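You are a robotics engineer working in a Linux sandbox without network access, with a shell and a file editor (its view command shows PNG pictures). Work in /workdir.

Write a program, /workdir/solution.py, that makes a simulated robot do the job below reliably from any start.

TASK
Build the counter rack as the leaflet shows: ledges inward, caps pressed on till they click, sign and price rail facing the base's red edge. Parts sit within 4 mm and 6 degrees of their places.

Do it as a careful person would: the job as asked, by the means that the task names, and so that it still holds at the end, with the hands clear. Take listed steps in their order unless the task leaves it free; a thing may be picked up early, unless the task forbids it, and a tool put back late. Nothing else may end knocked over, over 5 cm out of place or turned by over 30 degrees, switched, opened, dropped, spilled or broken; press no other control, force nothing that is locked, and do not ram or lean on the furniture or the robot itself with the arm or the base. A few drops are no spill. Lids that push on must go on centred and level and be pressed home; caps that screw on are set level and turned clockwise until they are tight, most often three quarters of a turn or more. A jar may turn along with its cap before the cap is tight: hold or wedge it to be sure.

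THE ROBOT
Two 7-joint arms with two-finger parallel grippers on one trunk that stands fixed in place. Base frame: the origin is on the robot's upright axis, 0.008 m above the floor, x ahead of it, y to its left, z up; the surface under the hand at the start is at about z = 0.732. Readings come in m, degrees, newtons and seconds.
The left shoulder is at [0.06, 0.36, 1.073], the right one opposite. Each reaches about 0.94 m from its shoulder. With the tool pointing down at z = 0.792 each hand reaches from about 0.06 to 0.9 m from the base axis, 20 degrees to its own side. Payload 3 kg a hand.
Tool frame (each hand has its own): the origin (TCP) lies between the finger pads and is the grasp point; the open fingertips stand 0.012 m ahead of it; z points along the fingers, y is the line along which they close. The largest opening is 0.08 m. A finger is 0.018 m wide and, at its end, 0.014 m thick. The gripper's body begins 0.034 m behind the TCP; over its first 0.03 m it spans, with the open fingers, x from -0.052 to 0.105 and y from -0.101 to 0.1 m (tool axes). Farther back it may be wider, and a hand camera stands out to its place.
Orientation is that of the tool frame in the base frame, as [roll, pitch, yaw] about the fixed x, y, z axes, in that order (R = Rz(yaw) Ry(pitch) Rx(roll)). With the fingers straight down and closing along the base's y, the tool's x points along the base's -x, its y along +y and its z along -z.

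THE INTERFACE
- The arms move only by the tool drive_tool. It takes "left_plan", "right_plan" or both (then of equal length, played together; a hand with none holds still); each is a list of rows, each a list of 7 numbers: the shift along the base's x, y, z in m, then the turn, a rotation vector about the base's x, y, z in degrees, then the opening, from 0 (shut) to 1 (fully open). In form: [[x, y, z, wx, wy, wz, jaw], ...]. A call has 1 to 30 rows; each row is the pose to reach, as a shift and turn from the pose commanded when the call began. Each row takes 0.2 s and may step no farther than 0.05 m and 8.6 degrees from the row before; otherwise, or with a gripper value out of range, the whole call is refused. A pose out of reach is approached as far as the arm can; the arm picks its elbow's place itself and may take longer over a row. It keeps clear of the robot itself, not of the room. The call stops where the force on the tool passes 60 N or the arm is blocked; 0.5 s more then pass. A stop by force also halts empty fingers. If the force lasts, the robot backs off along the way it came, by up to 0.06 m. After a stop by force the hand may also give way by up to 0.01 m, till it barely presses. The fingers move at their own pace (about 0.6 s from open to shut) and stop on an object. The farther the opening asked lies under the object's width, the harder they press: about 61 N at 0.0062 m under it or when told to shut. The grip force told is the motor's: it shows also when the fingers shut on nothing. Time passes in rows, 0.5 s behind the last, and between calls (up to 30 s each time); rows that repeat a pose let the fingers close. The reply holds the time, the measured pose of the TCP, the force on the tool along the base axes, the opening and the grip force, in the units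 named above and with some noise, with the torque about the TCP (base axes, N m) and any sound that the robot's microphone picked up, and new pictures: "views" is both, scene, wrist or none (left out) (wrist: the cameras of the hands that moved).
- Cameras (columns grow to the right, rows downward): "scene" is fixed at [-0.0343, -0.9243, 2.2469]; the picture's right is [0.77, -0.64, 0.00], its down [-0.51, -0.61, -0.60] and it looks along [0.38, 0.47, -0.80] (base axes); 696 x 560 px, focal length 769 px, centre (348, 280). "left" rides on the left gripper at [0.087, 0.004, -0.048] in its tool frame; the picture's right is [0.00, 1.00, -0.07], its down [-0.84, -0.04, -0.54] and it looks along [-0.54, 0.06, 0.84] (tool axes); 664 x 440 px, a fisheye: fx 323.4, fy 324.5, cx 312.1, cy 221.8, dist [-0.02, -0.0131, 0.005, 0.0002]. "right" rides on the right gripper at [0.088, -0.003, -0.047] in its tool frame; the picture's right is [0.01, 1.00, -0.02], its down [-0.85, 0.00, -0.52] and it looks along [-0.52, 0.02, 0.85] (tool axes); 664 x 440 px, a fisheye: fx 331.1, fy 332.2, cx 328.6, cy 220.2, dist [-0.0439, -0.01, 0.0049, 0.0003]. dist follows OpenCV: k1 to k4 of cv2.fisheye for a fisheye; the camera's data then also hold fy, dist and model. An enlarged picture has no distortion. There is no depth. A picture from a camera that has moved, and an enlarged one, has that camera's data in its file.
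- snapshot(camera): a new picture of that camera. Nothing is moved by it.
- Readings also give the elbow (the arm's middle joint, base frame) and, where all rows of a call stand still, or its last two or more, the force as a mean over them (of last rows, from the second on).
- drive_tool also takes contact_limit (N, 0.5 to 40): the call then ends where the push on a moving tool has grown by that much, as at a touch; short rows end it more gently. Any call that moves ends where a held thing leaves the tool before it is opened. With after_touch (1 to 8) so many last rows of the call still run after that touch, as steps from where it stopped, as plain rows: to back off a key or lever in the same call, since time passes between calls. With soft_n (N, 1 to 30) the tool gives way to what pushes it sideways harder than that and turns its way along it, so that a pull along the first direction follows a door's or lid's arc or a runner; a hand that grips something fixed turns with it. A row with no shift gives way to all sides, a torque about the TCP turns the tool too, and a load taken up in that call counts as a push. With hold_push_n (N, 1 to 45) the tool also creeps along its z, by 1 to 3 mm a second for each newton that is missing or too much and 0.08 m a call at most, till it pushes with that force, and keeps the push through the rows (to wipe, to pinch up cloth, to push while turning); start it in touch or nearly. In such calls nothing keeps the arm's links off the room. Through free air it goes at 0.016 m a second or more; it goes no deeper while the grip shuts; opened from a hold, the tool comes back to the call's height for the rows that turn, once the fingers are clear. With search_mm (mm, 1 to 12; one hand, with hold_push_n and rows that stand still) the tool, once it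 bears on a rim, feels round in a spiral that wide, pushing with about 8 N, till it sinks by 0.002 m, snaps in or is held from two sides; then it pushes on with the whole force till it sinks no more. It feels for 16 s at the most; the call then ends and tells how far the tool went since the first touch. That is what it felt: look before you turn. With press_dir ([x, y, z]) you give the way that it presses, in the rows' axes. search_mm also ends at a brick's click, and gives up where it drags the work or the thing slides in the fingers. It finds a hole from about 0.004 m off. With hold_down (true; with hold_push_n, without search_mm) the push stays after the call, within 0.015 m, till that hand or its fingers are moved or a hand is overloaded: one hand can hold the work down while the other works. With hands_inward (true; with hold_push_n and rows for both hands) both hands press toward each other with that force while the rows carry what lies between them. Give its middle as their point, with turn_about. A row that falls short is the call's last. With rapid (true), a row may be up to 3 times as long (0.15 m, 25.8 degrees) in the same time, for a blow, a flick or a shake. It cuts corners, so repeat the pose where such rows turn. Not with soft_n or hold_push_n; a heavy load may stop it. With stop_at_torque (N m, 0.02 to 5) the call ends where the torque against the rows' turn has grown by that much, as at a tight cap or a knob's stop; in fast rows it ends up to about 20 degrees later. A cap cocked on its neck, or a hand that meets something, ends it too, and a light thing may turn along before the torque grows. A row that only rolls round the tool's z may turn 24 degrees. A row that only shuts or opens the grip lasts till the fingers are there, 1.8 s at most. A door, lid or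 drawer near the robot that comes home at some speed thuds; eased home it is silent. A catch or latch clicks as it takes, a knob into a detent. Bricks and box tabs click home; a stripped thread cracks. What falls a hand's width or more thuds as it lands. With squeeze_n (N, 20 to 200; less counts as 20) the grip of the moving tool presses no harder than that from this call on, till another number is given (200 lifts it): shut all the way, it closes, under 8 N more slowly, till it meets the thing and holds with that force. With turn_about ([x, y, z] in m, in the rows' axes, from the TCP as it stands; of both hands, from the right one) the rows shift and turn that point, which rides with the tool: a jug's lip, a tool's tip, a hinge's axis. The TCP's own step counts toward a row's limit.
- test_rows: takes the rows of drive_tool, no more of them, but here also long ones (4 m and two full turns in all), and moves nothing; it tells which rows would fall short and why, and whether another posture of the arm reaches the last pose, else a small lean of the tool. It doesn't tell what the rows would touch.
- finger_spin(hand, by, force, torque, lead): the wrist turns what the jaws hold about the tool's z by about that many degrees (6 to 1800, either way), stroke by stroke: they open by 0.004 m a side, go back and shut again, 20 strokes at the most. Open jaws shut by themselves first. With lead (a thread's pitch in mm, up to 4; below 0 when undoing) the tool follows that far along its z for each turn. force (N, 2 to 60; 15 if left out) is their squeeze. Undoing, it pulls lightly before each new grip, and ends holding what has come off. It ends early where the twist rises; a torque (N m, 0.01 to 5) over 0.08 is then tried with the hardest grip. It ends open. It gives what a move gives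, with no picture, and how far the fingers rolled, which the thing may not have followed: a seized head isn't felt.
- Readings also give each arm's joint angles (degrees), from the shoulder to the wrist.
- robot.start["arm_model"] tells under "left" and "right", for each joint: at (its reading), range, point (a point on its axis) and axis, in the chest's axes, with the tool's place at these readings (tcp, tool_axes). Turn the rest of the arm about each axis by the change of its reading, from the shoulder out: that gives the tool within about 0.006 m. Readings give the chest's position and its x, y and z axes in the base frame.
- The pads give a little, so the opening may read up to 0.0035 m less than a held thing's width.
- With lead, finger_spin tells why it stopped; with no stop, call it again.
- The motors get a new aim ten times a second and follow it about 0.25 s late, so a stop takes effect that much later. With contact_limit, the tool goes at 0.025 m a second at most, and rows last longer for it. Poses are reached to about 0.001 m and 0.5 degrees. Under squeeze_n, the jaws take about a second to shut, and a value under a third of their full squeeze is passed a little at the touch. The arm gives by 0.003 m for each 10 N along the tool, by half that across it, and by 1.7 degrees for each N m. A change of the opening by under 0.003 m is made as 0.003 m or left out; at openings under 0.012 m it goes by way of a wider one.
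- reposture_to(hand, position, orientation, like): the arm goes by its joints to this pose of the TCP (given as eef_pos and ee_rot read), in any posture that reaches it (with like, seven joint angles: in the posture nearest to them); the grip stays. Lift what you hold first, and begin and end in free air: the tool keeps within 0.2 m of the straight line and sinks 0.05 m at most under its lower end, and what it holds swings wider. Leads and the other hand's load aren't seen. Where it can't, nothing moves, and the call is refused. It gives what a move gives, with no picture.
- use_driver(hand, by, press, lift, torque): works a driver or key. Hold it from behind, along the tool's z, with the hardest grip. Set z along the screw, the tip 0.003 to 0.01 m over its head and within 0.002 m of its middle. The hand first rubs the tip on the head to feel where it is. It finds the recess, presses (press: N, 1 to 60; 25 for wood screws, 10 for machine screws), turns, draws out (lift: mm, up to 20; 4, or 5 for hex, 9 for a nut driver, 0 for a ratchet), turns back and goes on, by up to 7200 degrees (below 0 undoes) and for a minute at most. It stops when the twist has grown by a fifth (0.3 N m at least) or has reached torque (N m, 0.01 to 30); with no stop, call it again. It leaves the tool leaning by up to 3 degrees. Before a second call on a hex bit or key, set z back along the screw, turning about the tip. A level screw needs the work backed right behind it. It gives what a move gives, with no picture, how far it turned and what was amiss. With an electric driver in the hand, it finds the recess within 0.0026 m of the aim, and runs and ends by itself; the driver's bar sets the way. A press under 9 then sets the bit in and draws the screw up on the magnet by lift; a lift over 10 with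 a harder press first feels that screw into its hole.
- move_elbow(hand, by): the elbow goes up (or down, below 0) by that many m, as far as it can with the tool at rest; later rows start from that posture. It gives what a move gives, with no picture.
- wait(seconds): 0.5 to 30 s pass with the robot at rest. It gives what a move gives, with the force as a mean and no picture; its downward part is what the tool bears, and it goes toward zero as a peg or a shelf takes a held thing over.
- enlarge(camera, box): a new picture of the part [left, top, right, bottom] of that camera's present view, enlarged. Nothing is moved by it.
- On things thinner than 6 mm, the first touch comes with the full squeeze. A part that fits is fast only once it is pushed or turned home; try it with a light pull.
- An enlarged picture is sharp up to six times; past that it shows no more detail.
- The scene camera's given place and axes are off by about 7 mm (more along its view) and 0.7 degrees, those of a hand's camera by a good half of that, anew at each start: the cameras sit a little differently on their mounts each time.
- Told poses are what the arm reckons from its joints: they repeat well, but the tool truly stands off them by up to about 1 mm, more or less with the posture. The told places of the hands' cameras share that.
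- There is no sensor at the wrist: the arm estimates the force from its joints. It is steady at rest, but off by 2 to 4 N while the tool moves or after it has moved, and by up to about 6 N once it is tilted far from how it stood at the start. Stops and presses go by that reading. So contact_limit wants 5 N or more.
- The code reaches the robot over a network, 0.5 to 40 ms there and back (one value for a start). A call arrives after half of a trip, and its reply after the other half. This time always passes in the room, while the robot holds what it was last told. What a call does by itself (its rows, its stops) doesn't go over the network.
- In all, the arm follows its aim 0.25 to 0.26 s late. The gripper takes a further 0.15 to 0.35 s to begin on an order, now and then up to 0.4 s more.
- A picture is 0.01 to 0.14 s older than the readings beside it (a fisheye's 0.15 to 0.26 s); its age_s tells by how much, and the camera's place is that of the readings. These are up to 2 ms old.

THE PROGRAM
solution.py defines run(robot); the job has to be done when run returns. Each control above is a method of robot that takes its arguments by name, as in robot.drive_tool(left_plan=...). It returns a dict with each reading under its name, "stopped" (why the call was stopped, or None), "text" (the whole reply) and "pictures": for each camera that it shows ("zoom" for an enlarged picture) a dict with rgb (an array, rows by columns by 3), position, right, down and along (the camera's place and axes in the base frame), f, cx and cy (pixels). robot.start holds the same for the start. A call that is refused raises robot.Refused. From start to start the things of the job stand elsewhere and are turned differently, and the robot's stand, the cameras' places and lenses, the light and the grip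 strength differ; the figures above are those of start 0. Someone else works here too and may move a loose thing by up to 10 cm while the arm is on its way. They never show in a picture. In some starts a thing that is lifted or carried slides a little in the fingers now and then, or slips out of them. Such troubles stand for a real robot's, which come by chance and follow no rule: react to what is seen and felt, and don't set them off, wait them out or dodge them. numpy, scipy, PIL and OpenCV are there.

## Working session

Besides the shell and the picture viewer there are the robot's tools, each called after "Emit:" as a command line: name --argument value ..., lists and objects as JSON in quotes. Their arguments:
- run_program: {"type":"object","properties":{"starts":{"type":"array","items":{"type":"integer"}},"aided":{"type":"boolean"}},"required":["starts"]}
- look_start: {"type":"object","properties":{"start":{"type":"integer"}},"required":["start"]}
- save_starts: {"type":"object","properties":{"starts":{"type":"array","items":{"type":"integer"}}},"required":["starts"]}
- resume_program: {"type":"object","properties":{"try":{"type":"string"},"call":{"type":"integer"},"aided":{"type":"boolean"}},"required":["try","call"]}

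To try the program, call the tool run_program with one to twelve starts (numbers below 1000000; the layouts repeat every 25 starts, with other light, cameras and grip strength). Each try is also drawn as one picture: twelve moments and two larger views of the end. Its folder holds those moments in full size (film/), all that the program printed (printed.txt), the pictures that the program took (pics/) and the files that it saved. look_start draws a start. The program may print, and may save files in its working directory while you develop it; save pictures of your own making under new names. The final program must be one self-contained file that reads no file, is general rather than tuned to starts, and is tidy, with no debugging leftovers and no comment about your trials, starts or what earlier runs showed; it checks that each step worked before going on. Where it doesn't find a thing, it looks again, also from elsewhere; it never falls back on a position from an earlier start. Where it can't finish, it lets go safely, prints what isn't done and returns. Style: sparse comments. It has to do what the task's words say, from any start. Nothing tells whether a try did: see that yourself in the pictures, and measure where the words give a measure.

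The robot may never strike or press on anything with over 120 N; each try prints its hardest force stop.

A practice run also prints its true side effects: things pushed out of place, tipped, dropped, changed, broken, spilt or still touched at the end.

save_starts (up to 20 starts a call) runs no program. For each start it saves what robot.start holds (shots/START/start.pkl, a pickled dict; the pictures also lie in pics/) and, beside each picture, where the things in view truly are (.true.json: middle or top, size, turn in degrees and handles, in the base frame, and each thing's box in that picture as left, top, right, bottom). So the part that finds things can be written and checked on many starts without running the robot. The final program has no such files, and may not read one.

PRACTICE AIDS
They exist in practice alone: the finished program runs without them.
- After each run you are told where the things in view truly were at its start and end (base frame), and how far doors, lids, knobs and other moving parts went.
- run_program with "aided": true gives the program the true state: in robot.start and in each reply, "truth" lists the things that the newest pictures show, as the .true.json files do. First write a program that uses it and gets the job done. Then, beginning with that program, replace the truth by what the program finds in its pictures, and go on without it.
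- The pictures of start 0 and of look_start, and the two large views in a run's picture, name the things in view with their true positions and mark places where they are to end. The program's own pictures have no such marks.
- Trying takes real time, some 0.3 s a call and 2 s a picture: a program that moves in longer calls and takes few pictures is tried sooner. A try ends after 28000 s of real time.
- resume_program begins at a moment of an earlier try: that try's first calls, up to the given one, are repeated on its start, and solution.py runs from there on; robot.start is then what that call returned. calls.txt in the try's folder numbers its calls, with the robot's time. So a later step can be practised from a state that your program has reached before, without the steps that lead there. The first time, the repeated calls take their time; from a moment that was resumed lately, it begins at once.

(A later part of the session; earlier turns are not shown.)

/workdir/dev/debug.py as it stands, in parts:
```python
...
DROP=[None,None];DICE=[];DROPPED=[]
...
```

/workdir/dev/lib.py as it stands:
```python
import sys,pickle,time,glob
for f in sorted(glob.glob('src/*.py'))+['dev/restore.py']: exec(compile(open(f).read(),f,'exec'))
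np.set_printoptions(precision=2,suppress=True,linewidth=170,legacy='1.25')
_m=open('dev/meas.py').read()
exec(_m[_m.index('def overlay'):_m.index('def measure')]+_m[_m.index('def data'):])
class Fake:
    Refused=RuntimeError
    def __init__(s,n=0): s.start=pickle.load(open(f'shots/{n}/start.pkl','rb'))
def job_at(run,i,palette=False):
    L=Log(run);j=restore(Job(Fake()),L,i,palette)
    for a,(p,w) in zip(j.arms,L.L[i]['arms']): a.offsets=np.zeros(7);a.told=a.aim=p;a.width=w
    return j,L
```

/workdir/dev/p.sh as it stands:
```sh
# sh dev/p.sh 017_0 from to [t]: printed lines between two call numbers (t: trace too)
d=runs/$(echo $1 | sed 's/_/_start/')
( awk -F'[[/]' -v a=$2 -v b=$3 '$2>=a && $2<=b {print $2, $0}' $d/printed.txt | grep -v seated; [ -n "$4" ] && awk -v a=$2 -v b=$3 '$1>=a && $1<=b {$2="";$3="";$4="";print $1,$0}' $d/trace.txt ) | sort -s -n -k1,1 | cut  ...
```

Emit:
run_program --starts '[50,52,53,55,56,111,176]' --aided true

```text
start 50: the program ran to its end; ended at 2136 s after 1402 calls; force stops 0; side effects: none; picture: runs/028_start50/film.png
truly, at the start (base frame, m): shelf board middle [0.717, 0.346, 0.75], turned -7.0 degrees; yellow header sign middle [0.902, 0.23, 0.784], turned -94.0 degrees; green price rail middle [0.852, 0.233, 0.764], turned -94.0 degrees; shelf board middle [0.695, 0.176, 0.75], turned -7.0 degrees; counter rack base middle [0.756, -0.057, 0.753], turned -96.0 degrees; long beam middle [0.618, -0.079, 0.744], turned -103.0 degrees; long beam middle [0.547, -0.064, 0.744], turned -100.0 degrees; short beam middle [0.756, -0.251, 0.744], turned -1.0 degrees; short beam middle [0.753, -0.306, 0.744], turned -9.0 degrees; short beam middle [0.741, -0.345, 0.744], turned -2.0 degrees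; long beam middle [0.58, -0.376, 0.744], turned -114.0 degrees; long beam middle [0.532, -0.3, 0.744], turned -100.0 degrees; short beam middle [0.735, -0.407, 0.744], turned -35.0 degrees; rack post middle [0.755, -0.493, 0.831], turned 83.0 degrees; rack post middle [0.701, -0.486, 0.831], turned -7.0 degrees; rack post middle [0.757, -0.554, 0.831], turned -7.0 degrees
truly, at the end (base frame, m): shelf board middle [0.65, -0.055, 0.813], turned 84.0 degrees; yellow header sign middle [0.717, -0.062, 0.928], turned -95.0 degrees; green price rail middle [0.581, -0.049, 0.908], turned -95.0 degrees; shelf board middle [0.649, -0.055, 0.903], turned 85.0 degrees; counter rack base middle [0.649, -0.055, 0.753], turned -95.0 degrees; long beam middle [0.714, -0.062, 0.804], turned 85.0 degrees; long beam middle [0.585, -0.049, 0.804], turned -95.0 degrees; short beam middle [0.659, 0.054, 0.804], turned 174.0 degrees; short beam middle [0.639, -0.164, 0.804], turned -6.0 degrees; short beam middle [0.639, -0.163, 0.895], turned -6.0 degrees; long beam middle [0.713, -0.061, 0.895], turned 85.0 degrees; long beam middle [0.586, -0.048, 0.895], turned -95.0 degrees; short beam middle [0.66, 0.054, 0.895], turned 174.0 degrees; rack post middle [0.595, 0.061, 0.831], turned -95.0 degrees; rack post middle [0.704, -0.171, 0.831], turned 85.0 degrees; rack post middle [0.725, 0.049, 0.831], turned 175.0 degrees
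                                                                                                                                                                                                                                                                                                                                                                                                                                                                                                                                                                                                                                                                                                                                                                                                                                                                                                                                                                                                                                                                                                                                                                                                                                                                                                                                                                                                                                                                                                                                                                                                                                                                                                                                                                                                                                                                                                                                                                                                                                                                                                                                                                                                                                                                                                                                                                                                                                                                                                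                                                                         
real 1890 cpu 220 mem 407

start 52: the program ran to its end; ended at 2198 s after 1421 calls; force stops 0; side effects: none; picture: runs/028_start52/film.png
truly, at the start (base frame, m): shelf board middle [0.624, 0.457, 0.753], turned -9.0 degrees; yellow header sign middle [0.882, 0.363, 0.785], turned 57.0 degrees; green price rail middle [0.841, 0.389, 0.766], turned 57.0 degrees; shelf board middle [0.655, 0.269, 0.753], turned 5.0 degrees; counter rack base middle [0.752, 0.038, 0.756], turned -76.0 degrees; long beam middle [0.626, 0.003, 0.748], turned -78.0 degrees; long beam middle [0.556, 0.076, 0.748], turned -93.0 degrees; short beam middle [0.81, -0.122, 0.748], turned -2.0 degrees; short beam middle [0.786, -0.167, 0.748], turned 7.0 degrees; short beam middle [0.827, -0.221, 0.748], turned 7.0 degrees; long beam middle [0.619, -0.276, 0.748], turned -95.0 degrees; long beam middle [0.579, -0.251, 0.748], turned -91.0 degrees; short beam middle [0.801, -0.275, 0.748], turned 15.0 degrees; rack post middle [0.882, -0.322, 0.831], turned 89.0 degrees; rack post middle [0.83, -0.321, 0.831], turned -1.0 degrees; rack post middle [0.891, -0.38, 0.831], turned -4.0 degrees
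truly, at the end (base frame, m): shelf board middle [0.65, 0.025, 0.9], turned -76.0 degrees; yellow header sign middle [0.713, 0.041, 0.924], turned -76.0 degrees; green price rail middle [0.586, 0.01, 0.905], turned -76.0 degrees; shelf board middle [0.651, 0.026, 0.813], turned -76.0 degrees; counter rack base middle [0.649, 0.025, 0.756], turned -76.0 degrees; long beam middle [0.71, 0.04, 0.805], turned 104.0 degrees; long beam middle [0.709, 0.041, 0.892], turned 104.0 degrees; short beam middle [0.624, 0.127, 0.805], turned -166.0 degrees; short beam middle [0.675, -0.076, 0.805], turned 14.0 degrees; short beam middle [0.675, -0.076, 0.892], turned 14.0 degrees; long beam middle [0.59, 0.011, 0.805], turned -76.0 degrees; long beam middle [0.59, 0.011, 0.892], turned -76.0 degrees; short beam middle [0.625, 0.127, 0.892], turned -166.0 degrees; rack post middle [0.564, 0.113, 0.831], turned -76.0 degrees; rack post middle [0.615, -0.092, 0.831], turned 14.0 degrees; rack post middle [0.736, -0.062, 0.831], turned 104.0 degrees
                                                                                                                                                                                                                                                                                                                                                                                                                                                                                                                                                                                                                                                                                                                                                                                                                                                                                                                                                                                                                                                                                                                                                                                                                                                                                                                                                                                                   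                                                                                                                                                                                                                                                                                                                                                                                                                                                                                                                                                                                                                                                                                                                                                                                                                                                                                                                                                                                                                                                                                                                                                                      
real 1898 cpu 254 mem 434

start 53: the program ran to its end; ended at 2147 s after 1350 calls; force stops 0; side effects: none; picture: runs/028_start53/film.png
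truly, at the start (base frame, m): shelf board middle [0.66, 0.443, 0.754], turned 2.0 degrees; yellow header sign middle [0.875, 0.351, 0.787], turned -89.0 degrees; green price rail middle [0.826, 0.351, 0.767], turned -89.0 degrees; shelf board middle [0.672, 0.264, 0.754], turned 1.0 degrees; counter rack base middle [0.776, 0.047, 0.758], turned -90.0 degrees; long beam middle [0.582, 0.039, 0.749], turned -88.0 degrees; long beam middle [0.629, 0.053, 0.749], turned -91.0 degrees; short beam middle [0.817, -0.123, 0.749], turned -11.0 degrees; short beam middle [0.789, -0.193, 0.749], turned -4.0 degrees; short beam middle [0.817, -0.242, 0.749], turned -15.0 degrees; long beam middle [0.608, -0.228, 0.749], turned -91.0 degrees; long beam middle [0.564, -0.192, 0.749], turned -88.0 degrees; short beam middle [0.769, -0.297, 0.749], turned -4.0 degrees; rack post middle [0.846, -0.368, 0.834], turned 74.0 degrees; rack post middle [0.795, -0.353, 0.834], turned -16.0 degrees; rack post middle [0.839, -0.427, 0.834], turned -16.0 degrees
truly, at the end (base frame, m): shelf board middle [0.635, 0.025, 0.816], turned 90.0 degrees; yellow header sign middle [0.702, 0.025, 0.929], turned -90.0 degrees; green price rail middle [0.568, 0.025, 0.909], turned -90.0 degrees; shelf board middle [0.635, 0.025, 0.904], turned 90.0 degrees; counter rack base middle [0.635, 0.025, 0.758], turned -90.0 degrees; long beam middle [0.572, 0.025, 0.896], turned -90.0 degrees; long beam middle [0.699, 0.026, 0.896], turned 90.0 degrees; short beam middle [0.636, 0.133, 0.808], turned -180.0 degrees; short beam middle [0.636, -0.082, 0.896], turned 0.0 degrees; short beam middle [0.636, 0.132, 0.896], turned -180.0 degrees; long beam middle [0.699, 0.025, 0.808], turned 90.0 degrees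; long beam middle [0.572, 0.025, 0.808], turned -90.0 degrees; short beam middle [0.636, -0.082, 0.808], turned 0.0 degrees; rack post middle [0.699, 0.134, 0.834], turned -180.0 degrees; rack post middle [0.7, -0.083, 0.834], turned 90.0 degrees; rack post middle [0.571, 0.133, 0.834], turned -90.0 degrees
                                                                                                                                                                                                                                                                                                                                                                                                                                                                                                                                                                                                                                                                                                                                                                                                                                                                                                                                                                                                                                                                                                                                                                                                                                                                                                                                                                                                                                                                                                                                                                                                                                                                                                                                                                                                                                                                                                                                                                                                                                                                                                                                                                          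                                                                                                                                                                                                                                                                                                                                                                                               
real 1977 cpu 343 mem 423

start 55: the program ran to its end; ended at 1679 s after 1119 calls; force stops 0; side effects: none; picture: runs/028_start55/film.png
truly, at the start (base frame, m): shelf board middle [0.639, 0.488, 0.766], turned -7.0 degrees; yellow header sign middle [0.85, 0.403, 0.8], turned 97.0 degrees; green price rail middle [0.799, 0.396, 0.78], turned 97.0 degrees; shelf board middle [0.659, 0.297, 0.766], turned 5.0 degrees; counter rack base middle [0.805, 0.086, 0.77], turned -83.0 degrees; long beam middle [0.62, 0.013, 0.76], turned -98.0 degrees; long beam middle [0.56, 0.014, 0.76], turned -87.0 degrees; short beam middle [0.842, -0.097, 0.76], turned -1.0 degrees; short beam middle [0.832, -0.149, 0.76], turned 9.0 degrees; short beam middle [0.851, -0.19, 0.76], turned 17.0 degrees; long beam middle [0.673, -0.216, 0.76], turned -84.0 degrees; long beam middle [0.596, -0.219, 0.76], turned -93.0 degrees; short beam middle [0.862, -0.243, 0.76], turned 11.0 degrees; rack post middle [0.845, -0.334, 0.848], turned 114.0 degrees; rack post middle [0.795, -0.356, 0.848], turned 24.0 degrees; rack post middle [0.88, -0.385, 0.848], turned 24.0 degrees
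truly, at the end (base frame, m): shelf board middle [0.639, 0.05, 0.921], turned -84.0 degrees; yellow header sign middle [0.708, 0.057, 0.947], turned -83.0 degrees; green price rail middle [0.57, 0.041, 0.926], turned -83.0 degrees; shelf board middle [0.64, 0.05, 0.83], turned 97.0 degrees; counter rack base middle [0.639, 0.05, 0.77], turned -83.0 degrees; long beam middle [0.705, 0.057, 0.821], turned 97.0 degrees; long beam middle [0.575, 0.041, 0.821], turned -83.0 degrees; short beam middle [0.627, 0.16, 0.821], turned -173.0 degrees; short beam middle [0.653, -0.06, 0.821], turned 7.0 degrees; short beam middle [0.627, 0.16, 0.913], turned -173.0 degrees; long beam middle [0.705, 0.058, 0.913], turned 97.0 degrees; long beam middle [0.575, 0.043, 0.913], turned -83.0 degrees; short beam middle [0.652, -0.06, 0.913], turned 7.0 degrees; rack post middle [0.692, 0.169, 0.848], turned -173.0 degrees; rack post middle [0.587, -0.069, 0.848], turned 7.0 degrees; rack post middle [0.719, -0.053, 0.848], turned 97.0 degrees
                                                                                                                                                                                                                                                                                                                                                                                                                                                                                                                                                                                                                                                                                                                                                                                                                                                                                                                                                                                                                                                                                                                                                                                                                                                                                                                                                                                                            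                                                                                                                                                                                                                                                                                                                                                                                                                                                                                                                                                                                                                                                                                                                                                                                                                                                                                                                                                                                                                                                                                                                                                             
real 1558 cpu 165 mem 420

start 56: the program ran to its end; ended at 2093 s after 1387 calls; force stops 0; side effects: none; picture: runs/028_start56/film.png
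truly, at the start (base frame, m): shelf board middle [0.648, 0.441, 0.759], turned 9.0 degrees; yellow header sign middle [0.856, 0.336, 0.792], turned 94.0 degrees; green price rail middle [0.807, 0.333, 0.772], turned -86.0 degrees; shelf board middle [0.665, 0.275, 0.759], turned 2.0 degrees; counter rack base middle [0.749, 0.031, 0.762], turned -82.0 degrees; long beam middle [0.617, 0.008, 0.753], turned -87.0 degrees; long beam middle [0.565, 0.085, 0.753], turned -93.0 degrees; short beam middle [0.877, -0.132, 0.753], turned -6.0 degrees; short beam middle [0.82, -0.183, 0.753], turned 13.0 degrees; short beam middle [0.856, -0.22, 0.753], turned 3.0 degrees; long beam middle [0.655, -0.221, 0.753], turned -87.0 degrees; long beam middle [0.59, -0.285, 0.753], turned -101.0 degrees; short beam middle [0.821, -0.277, 0.753], turned 6.0 degrees; rack post middle [0.832, -0.344, 0.839], turned 86.0 degrees; rack post middle [0.779, -0.339, 0.839], turned -4.0 degrees; rack post middle [0.837, -0.403, 0.839], turned 0.0 degrees
truly, at the end (base frame, m): shelf board middle [0.645, 0.0, 0.909], turned -82.0 degrees; yellow header sign middle [0.711, 0.009, 0.934], turned -82.0 degrees; green price rail middle [0.578, -0.01, 0.914], turned -82.0 degrees; shelf board middle [0.645, 0.0, 0.82], turned 98.0 degrees; counter rack base middle [0.645, 0.0, 0.762], turned -82.0 degrees; long beam middle [0.708, 0.009, 0.812], turned 98.0 degrees; long beam middle [0.707, 0.009, 0.901], turned 98.0 degrees; short beam middle [0.63, 0.107, 0.812], turned -172.0 degrees; short beam middle [0.66, -0.106, 0.812], turned 8.0 degrees; short beam middle [0.66, -0.106, 0.901], turned 8.0 degrees; long beam middle [0.583, -0.009, 0.812], turned -82.0 degrees; long beam middle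 [0.583, -0.008, 0.901], turned -82.0 degrees; short beam middle [0.63, 0.106, 0.901], turned -172.0 degrees; rack post middle [0.597, -0.116, 0.839], turned 8.0 degrees; rack post middle [0.723, -0.098, 0.839], turned 98.0 degrees; rack post middle [0.567, 0.098, 0.839], turned -82.0 degrees
                                                                                                                                                                                                                                                                                                                                                                                                                                                                                                                                                                                                                                                                                                                                                                                                                                                                                                                                                                                                                                                                                                                                                                                                                                                                                                                                                                                                                                                                                                                                                                                                                                                                                                                                                                                                                                                                                                                                                                                                                                                                                                                                                                                          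                                                                                                                                                                                                                                                                                                                                                                               
real 1812 cpu 235 mem 408

start 111: the program ran to its end; ended at 1563 s after 989 calls; force stops 0; side effects: none; picture: runs/028_start111/film.png
truly, at the start (base frame, m): shelf board middle [0.718, 0.4, 0.765], turned -42.0 degrees; yellow header sign middle [0.931, 0.236, 0.799], turned 108.0 degrees; green price rail middle [0.883, 0.22, 0.779], turned 108.0 degrees; shelf board middle [0.672, 0.209, 0.765], turned -8.0 degrees; counter rack base middle [0.767, -0.049, 0.769], turned -87.0 degrees; long beam middle [0.612, -0.114, 0.76], turned -103.0 degrees; long beam middle [0.574, 0.006, 0.76], turned -85.0 degrees; short beam middle [0.783, -0.226, 0.76], turned 10.0 degrees; short beam middle [0.772, -0.287, 0.76], turned -11.0 degrees; short beam middle [0.767, -0.331, 0.76], turned 3.0 degrees; long beam middle [0.587, -0.369, 0.76], turned -95.0 degrees; long beam middle [0.534, -0.336, 0.76], turned -101.0 degrees; short beam middle [0.791, -0.368, 0.76], turned 2.0 degrees; rack post middle [0.845, -0.427, 0.847], turned 106.0 degrees; rack post middle [0.793, -0.442, 0.847], turned 16.0 degrees; rack post middle [0.872, -0.483, 0.847], turned 16.0 degrees
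truly, at the end (base frame, m): shelf board middle [0.718, 0.4, 0.765], turned -42.0 degrees; yellow header sign middle [0.931, 0.236, 0.799], turned 108.0 degrees; green price rail middle [0.883, 0.22, 0.779], turned 108.0 degrees; shelf board middle [0.672, 0.209, 0.765], turned -8.0 degrees; counter rack base middle [0.651, -0.05, 0.769], turned -87.0 degrees; long beam middle [0.644, -0.379, 0.76], turned -105.0 degrees; long beam middle [0.609, -0.519, 0.76], turned -150.0 degrees; short beam middle [0.673, -0.527, 0.76], turned -150.0 degrees; short beam middle [0.772, -0.287, 0.76], turned -11.0 degrees; short beam middle [0.767, -0.331, 0.76], turned 3.0 degrees; long beam middle [0.587, -0.369, 0.76], turned -95.0 degrees; long beam middle [0.534, -0.336, 0.76], turned -101.0 degrees; short beam middle [0.791, -0.368, 0.76], turned 2.0 degrees; rack post middle [0.552, -0.12, 0.776], turned -87.0 degrees; rack post middle [0.591, -0.165, 0.847], turned 3.0 degrees; rack post middle [0.711, 0.065, 0.847], turned -177.0 degrees
                                                                                                                                                                                                                                                                                                                                                                                                                                                                                                                                                                                                                                                                                                                                                                                                                                                                                                                                                                                                                                                                                                                                                                                                                                                                                                                                                                                                  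                                                                                                                                                                                                                                                                                                                                                                                                                                                                                                                                                                                                                                                                                                                                                                                                                                                                                                                                                                                                                                                                                                                                                                       
real 1325 cpu 212 mem 409

start 176: the program ran to its end; ended at 1778 s after 1203 calls; force stops 0; side effects: none; picture: runs/028_start176/film.png
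truly, at the start (base frame, m): shelf board middle [0.671, 0.491, 0.763], turned 7.0 degrees; yellow header sign middle [0.936, 0.374, 0.796], turned 70.0 degrees; green price rail middle [0.89, 0.391, 0.777], turned 70.0 degrees; shelf board middle [0.641, 0.312, 0.763], turned 6.0 degrees; counter rack base middle [0.756, 0.088, 0.767], turned -68.0 degrees; long beam middle [0.624, 0.005, 0.758], turned -85.0 degrees; long beam middle [0.556, 0.02, 0.758], turned -85.0 degrees; short beam middle [0.815, -0.075, 0.758], turned 9.0 degrees; short beam middle [0.805, -0.118, 0.758], turned 2.0 degrees; short beam middle [0.823, -0.171, 0.758], turned 5.0 degrees; long beam middle [0.661, -0.244, 0.758], turned -93.0 degrees; long beam middle [0.606, -0.217, 0.758], turned -77.0 degrees; short beam middle [0.83, -0.216, 0.758], turned 23.0 degrees; rack post middle [0.846, -0.262, 0.843], turned 117.0 degrees; rack post middle [0.799, -0.286, 0.843], turned 27.0 degrees; rack post middle [0.881, -0.311, 0.843], turned 27.0 degrees
truly, at the end (base frame, m): shelf board middle [0.662, -0.026, 0.824], turned 113.0 degrees; yellow header sign middle [0.723, -0.001, 0.937], turned -67.0 degrees; green price rail middle [0.6, -0.052, 0.918], turned -68.0 degrees; shelf board middle [0.662, -0.027, 0.913], turned 113.0 degrees; counter rack base middle [0.662, -0.027, 0.767], turned -68.0 degrees; long beam middle [0.605, -0.051, 0.816], turned -68.0 degrees; long beam middle [0.72, -0.003, 0.905], turned 113.0 degrees; short beam middle [0.622, 0.072, 0.816], turned -157.0 degrees; short beam middle [0.622, 0.072, 0.905], turned -157.0 degrees; short beam middle [0.703, -0.126, 0.816], turned 23.0 degrees; long beam middle [0.72, -0.002, 0.816], turned 113.0 degrees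; long beam middle [0.604, -0.051, 0.904], turned -68.0 degrees; short beam middle [0.703, -0.125, 0.905], turned 23.0 degrees; rack post middle [0.68, 0.097, 0.843], turned -157.0 degrees; rack post middle [0.645, -0.151, 0.843], turned 23.0 degrees; rack post middle [0.762, -0.101, 0.843], turned 113.0 degrees
                                                                                                                                                                                                                                                                                                                                                                                                                                                                                                                                                                                                                                                                                                                                                                                                                                                                                                                                                                                                                                                                                                                                                                                                                                                                                                                                                                                                                                                                                                                                                                                                                                                                                                                                                                                                                                                                                                                                                                                                                                                                                                                                                                      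                                                                                                                                                                                                                                                                                                                                                                                                   
real 1628 cpu 202 mem 430
```

```bash
cd /workdir; cat > dev/s.sh <<'E'
# summary of a run: sh dev/s.sh 016
for d in runs/$1_start*; do echo "== $d seated $(grep -c seated $d/printed.txt) $(grep 'seated sign' $d/printed.txt | tail -1 | grep -o 'tilt.*')"; grep -E "Setback|touch|pressed F|LEANT|Error|Trouble:|DROP|pass|tug|built|Not done" $d/printed.txt | grep -v "rail stands other" | cut -c1-${W:-90} | head -${2:-20}; done
E
sh dev/s.sh 028 24
```

```text
== runs/028_start111 seated 42 
[113/26] Setback: a long beam slipped out of the fingers
[257/49] DROP post 1 [ 0.63 -0.25  0.91]
[259/49] Setback: a post slipped out of the fingers
[332/66] Setback: a post slipped out of the fingers
[414/85] DROP post 10 [ 0.64 -0.09  0.94]
[416/85] Setback: a post slipped out of the fingers
[503/109] Setback: a post is nowhere to be seen
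[588/133] Setback: a post is nowhere to be seen
[683/160] Setback: a post is nowhere to be seen
[830/198] Setback: no hand can take a post
[847/202] Setback: no hand can take a post
[859/206] Setback: no hand can take a post
[871/210] Setback: no hand can take a post
[883/214] Setback: no hand can take a post
[895/218] Setback: no hand can take a post
[908/222] Setback: no hand can take a post
[921/226] Setback: no hand can take a post
[935/230] Setback: no hand can take a post
[947/234] Setback: no hand can take a post
[959/238] Setback: no hand can take a post
[971/242] Setback: no hand can take a post
[984/246] Setback: no hand can take a post
[989/246] Not done: post 4, lower right beam, lower left beam, lower rear beam, lower fron
== runs/028_start176 seated 34 tilt 3.6
[228/41] DROP cap 2 [ 0.65 -0.2   0.83]
[230/41] Setback: a cap slipped out of the fingers
[297/57] Setback: the rack is not where it was
[422/77] DROP post 2 [ 0.69 -0.22  0.91]
[424/77] Setback: a post slipped out of the fingers
[1010/208]    touch 1 0 [-1.6 -0.7 -0.2] [0.33 0.18 6.84]
[1203/247] The rack is built.
== runs/028_start50 seated 77 tilt 3.7
[282/53] Setback: a post slipped out of the fingers
[560/115] DROP board 5 [0.72 0.35 0.94]
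[562/115] Setback: a board slipped out of the fingers
[792/166] DROP board 5 [0.69 0.18 0.77]
[794/166] Setback: a board slipped out of the fingers
[899/185] Setback: a cap slipped out of the fingers
[1134/230] DROP sign 0 [0.91 0.23 0.84]
[1136/230] Setback: a sign slipped out of the fingers
[1275/260] Setback: a price rail is not where it was
[1402/286] The rack is built.
== runs/028_start52 seated 64 tilt 3.9
[104/26] DROP long beam 6 [0.55 0.08 0.78]
[106/26] Setback: a long beam slipped out of the fingers
[204/42] DROP short beam 4 [ 0.68 -0.17  0.86]
[206/42] Setback: a short beam slipped out of the fingers
[477/95] pass [ 0.64 -0.24  1.07] [-0.21  0.69 -0.69] [ 0.12 -0.65 -0.75] [-31.46   0.    
[633/128]    touch 1 0 [ 2.6  0.6 -2.3] [ 4.43 -0.09  0.57]
[645/132] Setback: the lower rear beam may not sit right
[665/136] Setback: the lower rear beam does not sit right
[760/157] DROP board 6 [0.65 0.27 0.95]
[762/157] Setback: a board slipped out of the fingers
[1156/243] DROP sign 0 [0.71 0.04 1.02]
[1158/243] Setback: a sign slipped out of the fingers
[1206/255] DROP price rail 6 [0.62 0.06 1.01]
[1208/255] Setback: a price rail slipped out of the fingers
[1421/304] The rack is built.
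== runs/028_start53 seated 66 tilt 3.6
[216/39] Setback: a post slipped out of the fingers
[268/49] Setback: a post slipped out of the fingers
[532/105] DROP long beam 0 [ 0.68 -0.19  0.93]
[534/105] Setback: a long beam slipped out of the fingers
[618/124] Setback: a long beam slipped out of the fingers
[678/137] pass [ 0.64 -0.24  1.07] [ 0.33  0.69 -0.65] [ 0.09 -0.87 -0.49] [-20.08   0.   
[743/149] pass [ 0.64 -0.24  0.94] [-0.46  0.63 -0.63] [-0.03 -0.72 -0.7 ] [-35.37   0.   
[1151/234] DROP sign 0 [0.87 0.32 0.83]
[1153/234] Setback: a sign slipped out of the fingers
[1232/253] Setback: a price rail is not where it was
[1350/279] The rack is built.
== runs/028_start55 seated 41 tilt 3.7
[283/53] DROP post 4 [ 0.85 -0.34  0.88]
[285/53] Setback: a post slipped out of the fingers
[341/65] Setback: a post slipped out of the fingers
[967/198] DROP cap 1 [ 0.72 -0.06  0.93]
[988/201] DROP sign 0 [0.74 0.23 1.  ]
[990/201] Setback: a sign slipped out of the fingers
[1119/230] The rack is built.
== runs/028_start56 seated 92 tilt 3.9
[146/32] Setback: a short beam is not where it was
[634/127] DROP short beam 2 [ 0.75 -0.24  0.96]
[636/127] Setback: a short beam slipped out of the fingers
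[785/160] Setback: a long beam slipped out of the fingers
[878/179] DROP board 4 [0.65 0.44 0.94]
[880/179] Setback: a board slipped out of the fingers
[1133/233] DROP price rail 5 [0.67 0.34 0.92]
[1135/233] Setback: a price rail slipped out of the fingers
[1188/245] Setback: a price rail slipped out of the fingers
[1237/258] pass [0.64 0.24 0.94] [-0.3  -0.78 -0.54] [ 0.14  0.53 -0.83] [28.79 -3.25 29.5
[1238/258] Setback: a price rail slipped out of the fingers
[1295/271] pass [0.64 0.24 0.94] [-0.29 -0.78 -0.55] [ 0.14  0.53 -0.83] [42.57 -3.25 29.5
[1387/287] The rack is built.
```

```bash
cd /workdir && export OMP_NUM_THREADS=1; sh dev/p.sh 028_111 405 832 | grep -v -E "confirm|jogged" | head -40; cat dev/show.py; S=400 C=4 python3 dev/show.py post 028_111:85,86,87,88,161,163,165,166,194,195,196,197
```

```text
[411/85]    width 17.6 18.2
[412/85] mount post 4 right
[414/85] DROP post 10 [ 0.64 -0.09  0.94]
[415/85]   HEARD ['heard: thud']
[416/85] Setback: a post slipped out of the fingers
[433/89]    hunt post 0.74 -0.43 [ 0.55 -0.12  0.78] 115 low -13.0
[503/109]    hunt post 0.56 -0.65 [ 0.95 -0.25  0.78] 101 low 7.0
[503/109] Setback: a post is nowhere to be seen
[516/113]    hunt post 0.83 -0.34 [ 0.55 -0.12  0.77] 108 low -11.4
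[588/133]    hunt post 0.58 -0.34 [ 1.   -0.    0.77] 92 low 0.7
[588/133] Setback: a post is nowhere to be seen
[600/137]    hunt post 0.86 -0.40 [ 0.55 -0.12  0.77] 108 low -11.6
[670/157]    hunt post 0.60 -0.30 [0.93 0.69 0.95] 110 low 164.7
[683/160]    hunt post 0.35 -0.24 [0.98 0.8  0.83] 124 low 23.6
[683/160] Setback: a post is nowhere to be seen
[701/164]    hunt post 0.89 -0.33 [ 0.55 -0.12  0.77] 108 low -12.1
[772/184]    hunt post 0.50 -0.20 [ 0.97 -0.28  0.81] 67 low 15.3
[782/187]    hunt post 0.55 -0.05 [ 1.03 -0.4   0.83] 142 low 2.2
[797/191]    rack 0.87 [ 0.44 -0.02] 0.07
[797/191]    costs [[99, 99]]
[797/191]    costs [[99.0, 99.0], [1.7, 1.7]]
[797/191] take post right [ 0.87 -0.49  0.85] 0 [  0.     4.95 169.95] [-0.   -0.71 -0.71]
[804/192]    width 18.2 18.2
[805/192] mount post 3 right
[814/194]    track 0.87 0.83 [-0.07 -0.04] 0.05 0.05
[814/194]    grip 0.92 [0.96 0.88] [-0.26 -0.1   0.5 ] [ 0.21  0.06 -0.02]
[819/194]    leg 0 [-1.13  0.09 -0.2 ] [-0.13  0.13  0.01] [ 1.1 -1.4 -1. ]
[822/196]    track 0.86 0.87 [ 0.12 -0.18] 0.07 0.04
[822/196]    grip 0.90 [0.97 0.85] [ 0.08 -0.04 -0.15] [-0.07 -0.08 -0.02]
[825/196]    leg 1 [-0.4  -0.61 -0.25] [-0.06  0.19  0.  ] [-1.9 -1.7  0.1]
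[830/198]    costs [[99]]
[830/198]    costs [[99]]
[830/198] Setback: no hand can take a post
# python3 dev/show.py [kind] run:i,j run:k ...  -> pics/m1.png
exec(open('dev/lib.py').read())
import os
args=sys.argv[1:];name=None if ':' in args[0] else args.pop(0);ims=[];S=int(os.environ.get('S',440))
for a in args:
    r,ix=a.split(':');L=Log(r.replace('_','_start'))
    for i in map(int,ix.split(',')):
        v=L.view(i);T=L.things(i)
        if name:
            t=min([t for t in T if t.kind.name.startswith(name)],key=lambda t:min(np.linalg.norm(t.centre-p[:3,3]) for p,w in L.L[i]['arms']))
            ims.append(overlay(v,[t],T,S,pts=t.corners))
        else: ims.append(cv2.resize(v.rgb[...,::-1],(S,S),interpolation=cv2.INTER_AREA))
sheet(ims,cols=int(os.environ.get('C',3)))
```

View /workdir/pics/m1.png

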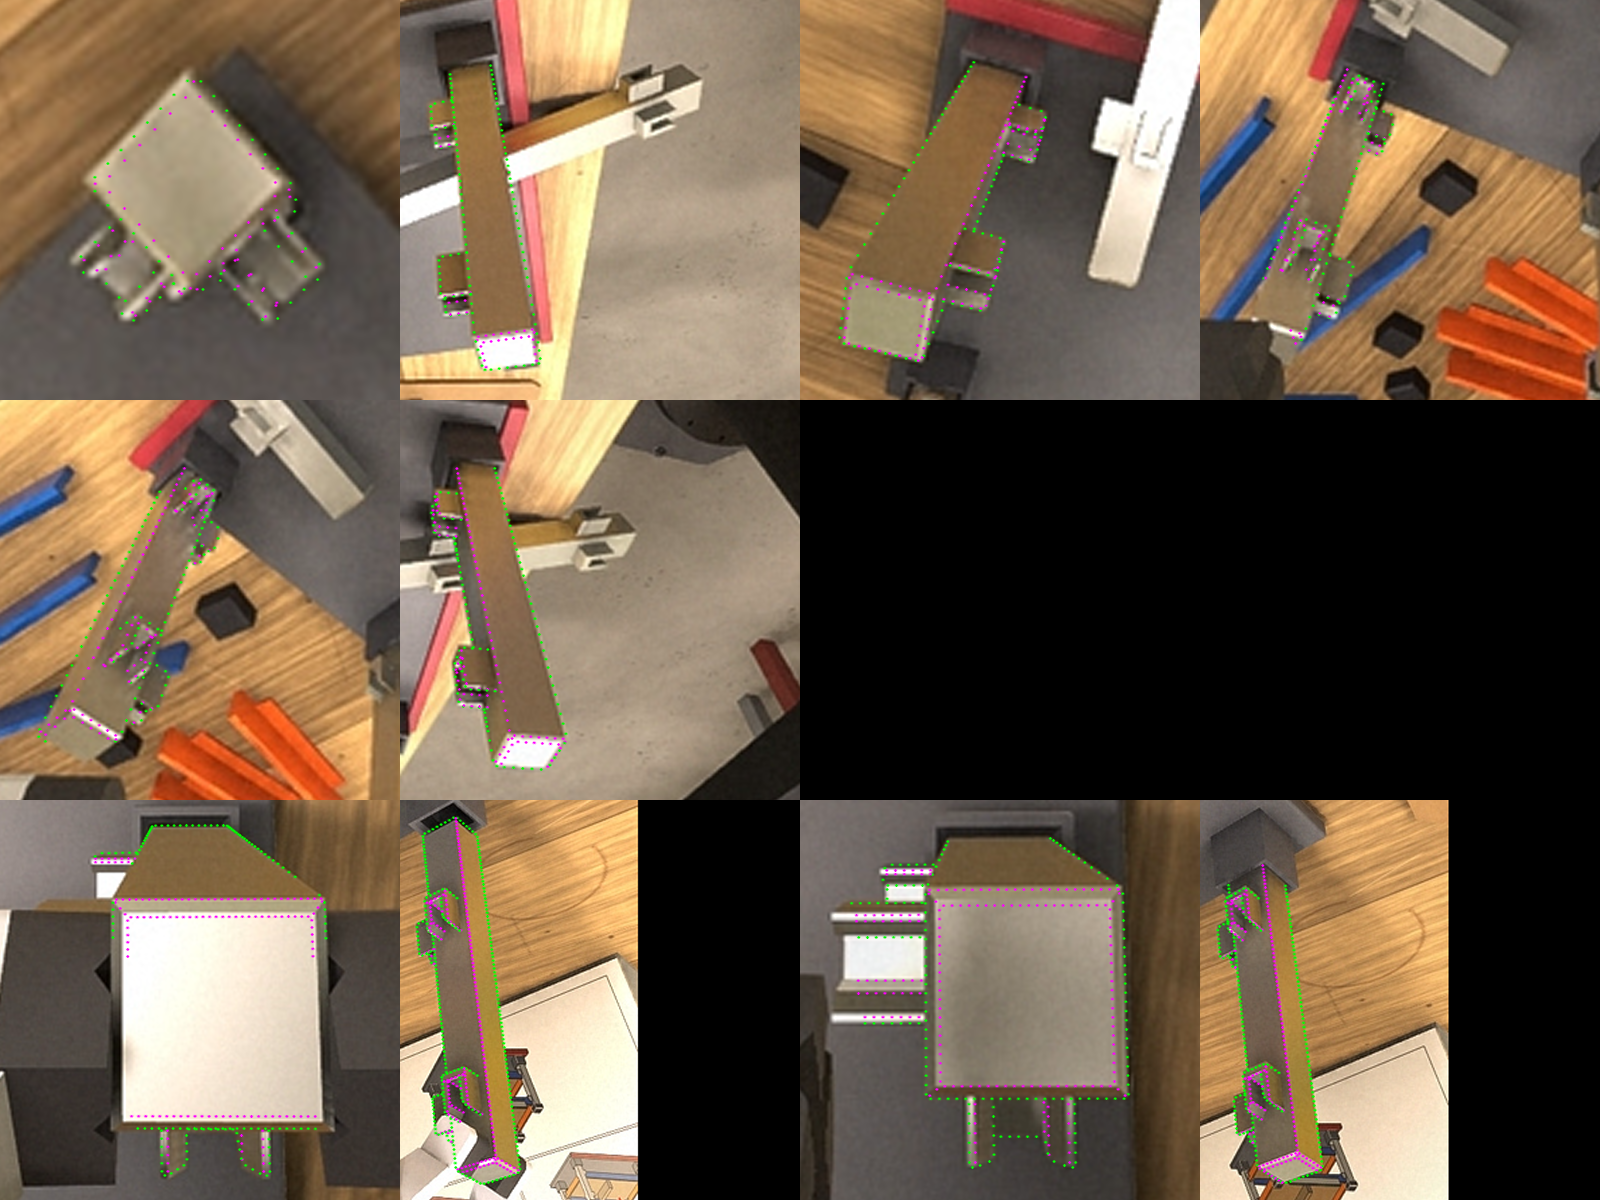

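```bash
cd /workdir && cat src/c_hunt.py
```

```text
# ---------------------------------------------------------------- finding things that lie anyhow

class Palette:
    """The colours that the things, the bench and the room beyond it have in this light."""

    SHRINK = 3

    def __init__(self, views, things, bench):
        self.bench, samples = bench, defaultdict(list)
        self.woods = {hand: np.median([wood_colour(log_colour(v.rgb[::6, ::6])) for v in views if v.hand == hand], axis=0)
                      for hand in HANDS}
        for view in views:
            colours, layers = self.colours(view), self.layers(view, things)
            tops = np.max(list(layers.values()), axis=0)
            for name, layer in layers.items():
                samples[name].append(colours[ndimage.binary_erosion(layer == tops)])
        samples = {name: np.concatenate(found) for name, found in samples.items()}
        self.trees = {name: KDTree(found[::len(found) // 600 + 1]) for name, found in samples.items()}

    def colours(self, view):
        small = cv2.resize(view.rgb, None, fx=1 / self.SHRINK, fy=1 / self.SHRINK, interpolation=cv2.INTER_AREA)
        return (log_colour(small) - self.woods[view.hand]) / (0.04, 0.05, 0.4)

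    def layers(self, view, things):
        """For each kind, a shrunk picture of how high it stands where it should show."""
        shape = np.int32(np.round(view.size[::-1] / self.SHRINK))
        ground = view.on_level(self.SHRINK * np.stack(np.indices(shape)[::-1], axis=-1) + 1, self.bench.level)
        on_bench = (self.bench.margin(ground) > 6 * MM) & (ground[..., 0] < 1.05)
        layers = defaultdict(lambda: np.zeros(shape), bench=on_bench * MM, room=~on_bench * MM)
        pieces = [(thing.kind.name, thing.world(piece)) for thing in things for piece in thing.kind.pieces]
        for name, piece in sorted(pieces, key=lambda k: k[1][:, 2].max()):
            if np.any((piece - view.eye) @ view.pose[:3, 2] > 0.01):
                uv = np.clip((view.project(piece) - 1) / self.SHRINK, -1e4, 1e4)
                cv2.fillConvexPoly(layers[name], cv2.convexHull(np.int32(uv.round())), piece[:, 2].max())
        return layers

    def likeness(self, name, colours):
        return (self.trees[name].query(colours, [4], eps=0.3, distance_upper_bound=9)[0][..., 0] + 0.4) ** -3

    def votes(self, view, kind, things):
        """For each pixel: whether it looks more like the kind than like what should show there, and that one's height."""
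        colours, layers = self.colours(view), self.layers(view, [*things, *view.blockers])
        tops = np.max(list(layers.values()), axis=0)
        wanted, expected = self.likeness(kind.name, colours), np.full(tops.shape, 0.008)
        for name, layer in layers.items():
            near = ndimage.binary_dilation(layer, iterations=2)
            expected[near] = np.maximum(expected[near], self.likeness(name, colours[near]))
        return cv2.resize(np.float32(np.dstack([(wanted - expected) / (wanted + expected), tops])), view.size)


class Haze:
    """How much the views speak for a thing of a kind, besides the known ones, at each point over the bench."""

    def __init__(self, palette, chart, views, kind, known):
        self.step, self.level = chart.step, palette.bench.level
        self.low = np.append(chart.low, self.level - chart.step)
        levels = self.low[2] + np.arange(0, 0.27, chart.step)
        total, count = np.zeros((2, len(levels), *chart.shape), np.float32)
        for view in views:
            votes = palette.votes(view, kind, known)
            for k, z in enumerate(levels):
                laid, valid = chart.draw(view, z, votes)
                vote, top = laid[..., 0], laid[..., 1]
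                valid &= (vote > 0) | (top < z)
                total[k] += valid * np.minimum(vote, 2 * vote)
                count[k] += valid
        inner = np.moveaxis((total - 1) / (count + 1), 0, 2)[1:-1, 1:-1, 1:-1]
        self.field = np.pad(inner, 1, constant_values=-2)

    def at(self, points):
        cells = np.clip(np.rint((points - self.low) / self.step).astype(int), 0, np.array(self.field.shape) - 1)
        return self.field[cells[..., 0], cells[..., 1], cells[..., 2]]

    def depth(self, thing):
        return self.at(thing.world(0.95 * thing.kind.skin + 0.05 * thing.kind.centre)).mean()

    def guesses(self, kind, scale, count):
        """Unlike poses in which the thing lies deepest in the haze, found by trial and error."""
        dice = np.random.default_rng(0)
        points = 0.95 * scale * (dice.choice(kind.skin, 70) - kind.centre)
        cells = np.argwhere(self.field > min(0.5 * self.field.max(), self.field.max() - 0.1))
        places = self.low + self.step * dice.choice(cells, (250, 1))
        attitudes = np.tile(np.eye(3), (250, 1, 1, 1))
        for spread in np.geomspace(2, 0.03, 22):
            turns = Rotation.from_rotvec(spread * dice.normal(size=(30, 3)) * dice.random((30, 3))).as_matrix()
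            shifts = dice.normal(size=(30, 3)) * dice.random((30, 1)) * (2 * MM + 0.3 * min(spread, 0.5) * kind.radius)
            places = np.hstack([places, places + shifts])
            attitudes = np.hstack([attitudes, attitudes @ turns])
            worth = self.at(places[:, :, None] + points @ attitudes.swapaxes(2, 3)).mean(2)
            best = np.arange(len(worth))[:, None], worth.argmax(1)[:, None]
            places, attitudes = places[best], attitudes[best]
        found = []
        for k in np.argsort(-worth.max(1)):
            guess = Thing(kind, pose(attitudes[k, 0], places[k, 0]) @ pose(at=-scale * kind.centre), scale)
            if len(found) < count and all(np.abs(guess.corners - other.corners).max() > 0.012 for other in found):
                found.append(guess)
        return found


def lookalikes(thing):
    """The poses in which the thing fills much the same space."""
    if thing.kind is CAP:
        return [thing.turned(EX, roll) for roll in QUARTERS] + [thing.turned(EY, pitch) for pitch in (90, 270)]
    yaws = QUARTERS if thing.kind is POST else (0, 180)
    return [thing.turned(EX, roll).turned(EZ, yaw) for roll in (0, 180) for yaw in yaws]


def at_rest(thing, level):
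    """The poses in which the thing would lie flat in much the same place: on the level, if it is that low."""
    found = []
    axes = thing.pose[:3, :3].T
    heading = min(axes, key=lambda axis: abs(axis[2])) if thing.kind is CAP else thing.kind.length @ axes
    for rest, yaw in itertools.product(thing.kind.resting_poses(), QUARTERS if thing.kind is CAP else (0, 180)):
        T = upright(*thing.middle[:2], level, yaw + np.degrees(np.arctan2(heading[1], heading[0])))
        guess = thing.moved(T @ pose(rest[:3, :3], rest[:3, 3] * thing.scale))
        above = thing.centre[2] - guess.centre[2]
        found.append(guess.moved(raised(guess.pose, above * (above > 7 * MM))))
    return found


ANYHOW = (5, 5, 5, 15, 15, 15)


def hunt(haze, views, thing, known, hints=()):
    """The likeliest pose of a thing in the haze, and how well the views bear it out."""
    kind = thing.kind
    guesses = haze.guesses(kind, thing.scale, 8)
    guesses += [hint for hint in map(thing.moved, hints) if haze.depth(hint) > haze.depth(guesses[0]) - 0.5]
    views = best_views(views, guesses[0], known)
    _, best = best_fit(views, guesses, ANYHOW, known, 6 * MM)
    for _ in range(2):
        rolled = [best.turned(kind.length, roll) for roll in (-40, -20, 20, 40)]
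        slid = [best.moved(best.pose @ pose(at=by * MM * kind.length)) for by in (-14, -7, 7, 14)]
        _, best = best_fit(views, [*lookalikes(best), *rolled, *slid, *at_rest(best, haze.level)], ANYHOW, known)
    guesses = lookalikes(best)
    worth, best = best_fit(views, [guess for guess in guesses if faces_right(views, guess, known)] or guesses, ANYHOW, known)
    print('   hunt',kind.name,'%.2f %.2f'%(worth,haze.depth(best)),best.centre,round(tilt_of(best.pose)),'low %.1f'%(1e3*(best.corners[:,2].min()-haze.level)))
    return worth * (haze.depth(best) > -0.3), best
```

```bash
cd /workdir && grep -H "hunt " runs/01[6789]_*/printed.txt runs/02[0-9]_*/printed.txt | sed 's/runs.//;s/.printed.txt//;s/_start/_/' | sed -E 's/(long|short) beam/\1/;s/price rail/rail/' | awk '{n++; if ($4<0.8 || $5<0.1) print}END{print n}' | cut -c1-100
```

```text
017_0:[930/194]    hunt rail 0.64 0.30 [0.86 0.23 0.77] 179 low 25.4
017_10:[330/71]    hunt cap 0.93 0.05 [ 0.67 -0.32  0.74] 0 low -0.4
017_10:[382/85]    hunt cap 0.96 -0.03 [ 0.59 -0.23  0.74] 4 low -2.5
017_10:[1110/243]    hunt cap 0.87 -0.17 [ 0.69 -0.25  0.74] 178 low -2.6
017_5:[925/190]    hunt cap 0.98 0.06 [ 0.65 -0.03  0.92] 89 low 160.3
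017_9:[1041/205]    hunt rail 0.67 0.15 [0.88 0.33 0.78] 173 low 28.8
017_9:[1051/208]    hunt rail 0.74 0.54 [0.88 0.33 0.77] 13 low 16.4
018_10:[514/107]    hunt board 0.75 0.38 [0.7  0.23 0.74] 1 low -1.6
018_10:[523/110]    hunt board 0.72 0.32 [0.7  0.23 0.74] 1 low -1.5
018_32:[815/174]    hunt cap 0.98 0.04 [ 0.96 -0.09  0.76] 91 low -0.1
018_36:[99/27]    hunt long 0.83 -0.04 [ 0.6  -0.12  0.75] 72 low -5.2
018_36:[280/58]    hunt post 0.76 -0.11 [0.6  0.08 0.77] 90 low 12.0
018_36:[289/61]    hunt post 0.81 -0.03 [0.6  0.08 0.77] 90 low 11.8
018_36:[384/81]    hunt post 0.82 -0.23 [0.61 0.05 0.77] 90 low 11.6
018_36:[402/84]    hunt post 0.80 -0.08 [0.61 0.05 0.77] 90 low 11.2
018_36:[502/104]    hunt post 0.78 0.09 [0.65 0.12 0.77] 93 low 4.9
018_36:[665/138]    hunt short 0.70 -0.58 [ 0.85 -0.31  0.75] 123 low -8.2
018_36:[759/165]    hunt cap 0.36 -0.22 [ 0.51 -0.77  0.8 ] 52 low 40.4
018_36:[769/168]    hunt cap 0.37 -0.37 [ 0.52 -0.81  0.76] 101 low -0.6
018_36:[839/188]    hunt cap 0.90 -0.06 [ 0.55 -0.17  0.76] 1 low -0.2
018_36:[1192/264]    hunt long 0.86 0.03 [ 0.52 -0.35  0.75] 82 low -3.8
028_111:[274/53]    hunt post 0.88 -0.03 [ 0.64 -0.26  0.84] 0 low -0.7
028_111:[284/56]    hunt post 0.93 0.05 [ 0.64 -0.26  0.84] 0 low -0.3
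028_111:[350/70]    hunt post 0.87 -0.17 [ 0.65 -0.17  0.85] 0 low 11.6
028_111:[361/73]    hunt post 0.95 0.00 [ 0.65 -0.17  0.85] 0 low 12.0
028_111:[433/89]    hunt post 0.74 -0.43 [ 0.55 -0.12  0.78] 115 low -13.0
028_111:[503/109]    hunt post 0.56 -0.65 [ 0.95 -0.25  0.78] 101 low 7.0
028_111:[516/113]    hunt post 0.83 -0.34 [ 0.55 -0.12  0.77] 108 low -11.4
028_111:[588/133]    hunt post 0.58 -0.34 [ 1.   -0.    0.77] 92 low 0.7
028_111:[600/137]    hunt post 0.86 -0.40 [ 0.55 -0.12  0.77] 108 low -11.6
028_111:[670/157]    hunt post 0.60 -0.30 [0.93 0.69 0.95] 110 low 164.7
028_111:[683/160]    hunt post 0.35 -0.24 [0.98 0.8  0.83] 124 low 23.6
028_111:[701/164]    hunt post 0.89 -0.33 [ 0.55 -0.12  0.77] 108 low -12.1
028_111:[772/184]    hunt post 0.50 -0.20 [ 0.97 -0.28  0.81] 67 low 15.3
028_111:[782/187]    hunt post 0.55 -0.05 [ 1.03 -0.4   0.83] 142 low 2.2
028_50:[916/189]    hunt cap 0.91 0.02 [ 0.72 -0.22  0.74] 88 low -0.3
028_50:[1173/241]    hunt rail 0.85 -0.15 [0.88 0.24 0.76] 19 low 0.2
028_50:[1183/244]    hunt rail 0.75 0.13 [0.87 0.23 0.76] 7 low 14.0
028_52:[1223/259]    hunt rail 0.90 -0.25 [ 0.71 -0.01  0.79] 17 low 22.7
028_52:[1241/262]    hunt rail 0.46 -0.63 [0.6  0.03 0.91] 131 low 152.0
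028_52:[1311/282]    hunt rail 0.82 0.01 [0.66 0.04 0.87] 28 low 118.5
028_52:[1327/285]    hunt rail 0.94 0.01 [0.63 0.08 0.92] 7 low 165.2
028_53:[232/43]    hunt post 0.88 0.04 [ 0.77 -0.41  0.83] 0 low 11.3
028_53:[286/53]    hunt post 0.91 0.03 [ 0.77 -0.41  0.83] 0 low 11.2
028_53:[554/109]    hunt long 0.93 0.00 [ 0.62 -0.2   0.75] 77 low -0.1
028_53:[580/116]    hunt long 0.91 -0.10 [ 0.59 -0.23  0.74] 83 low -3.2
209
```

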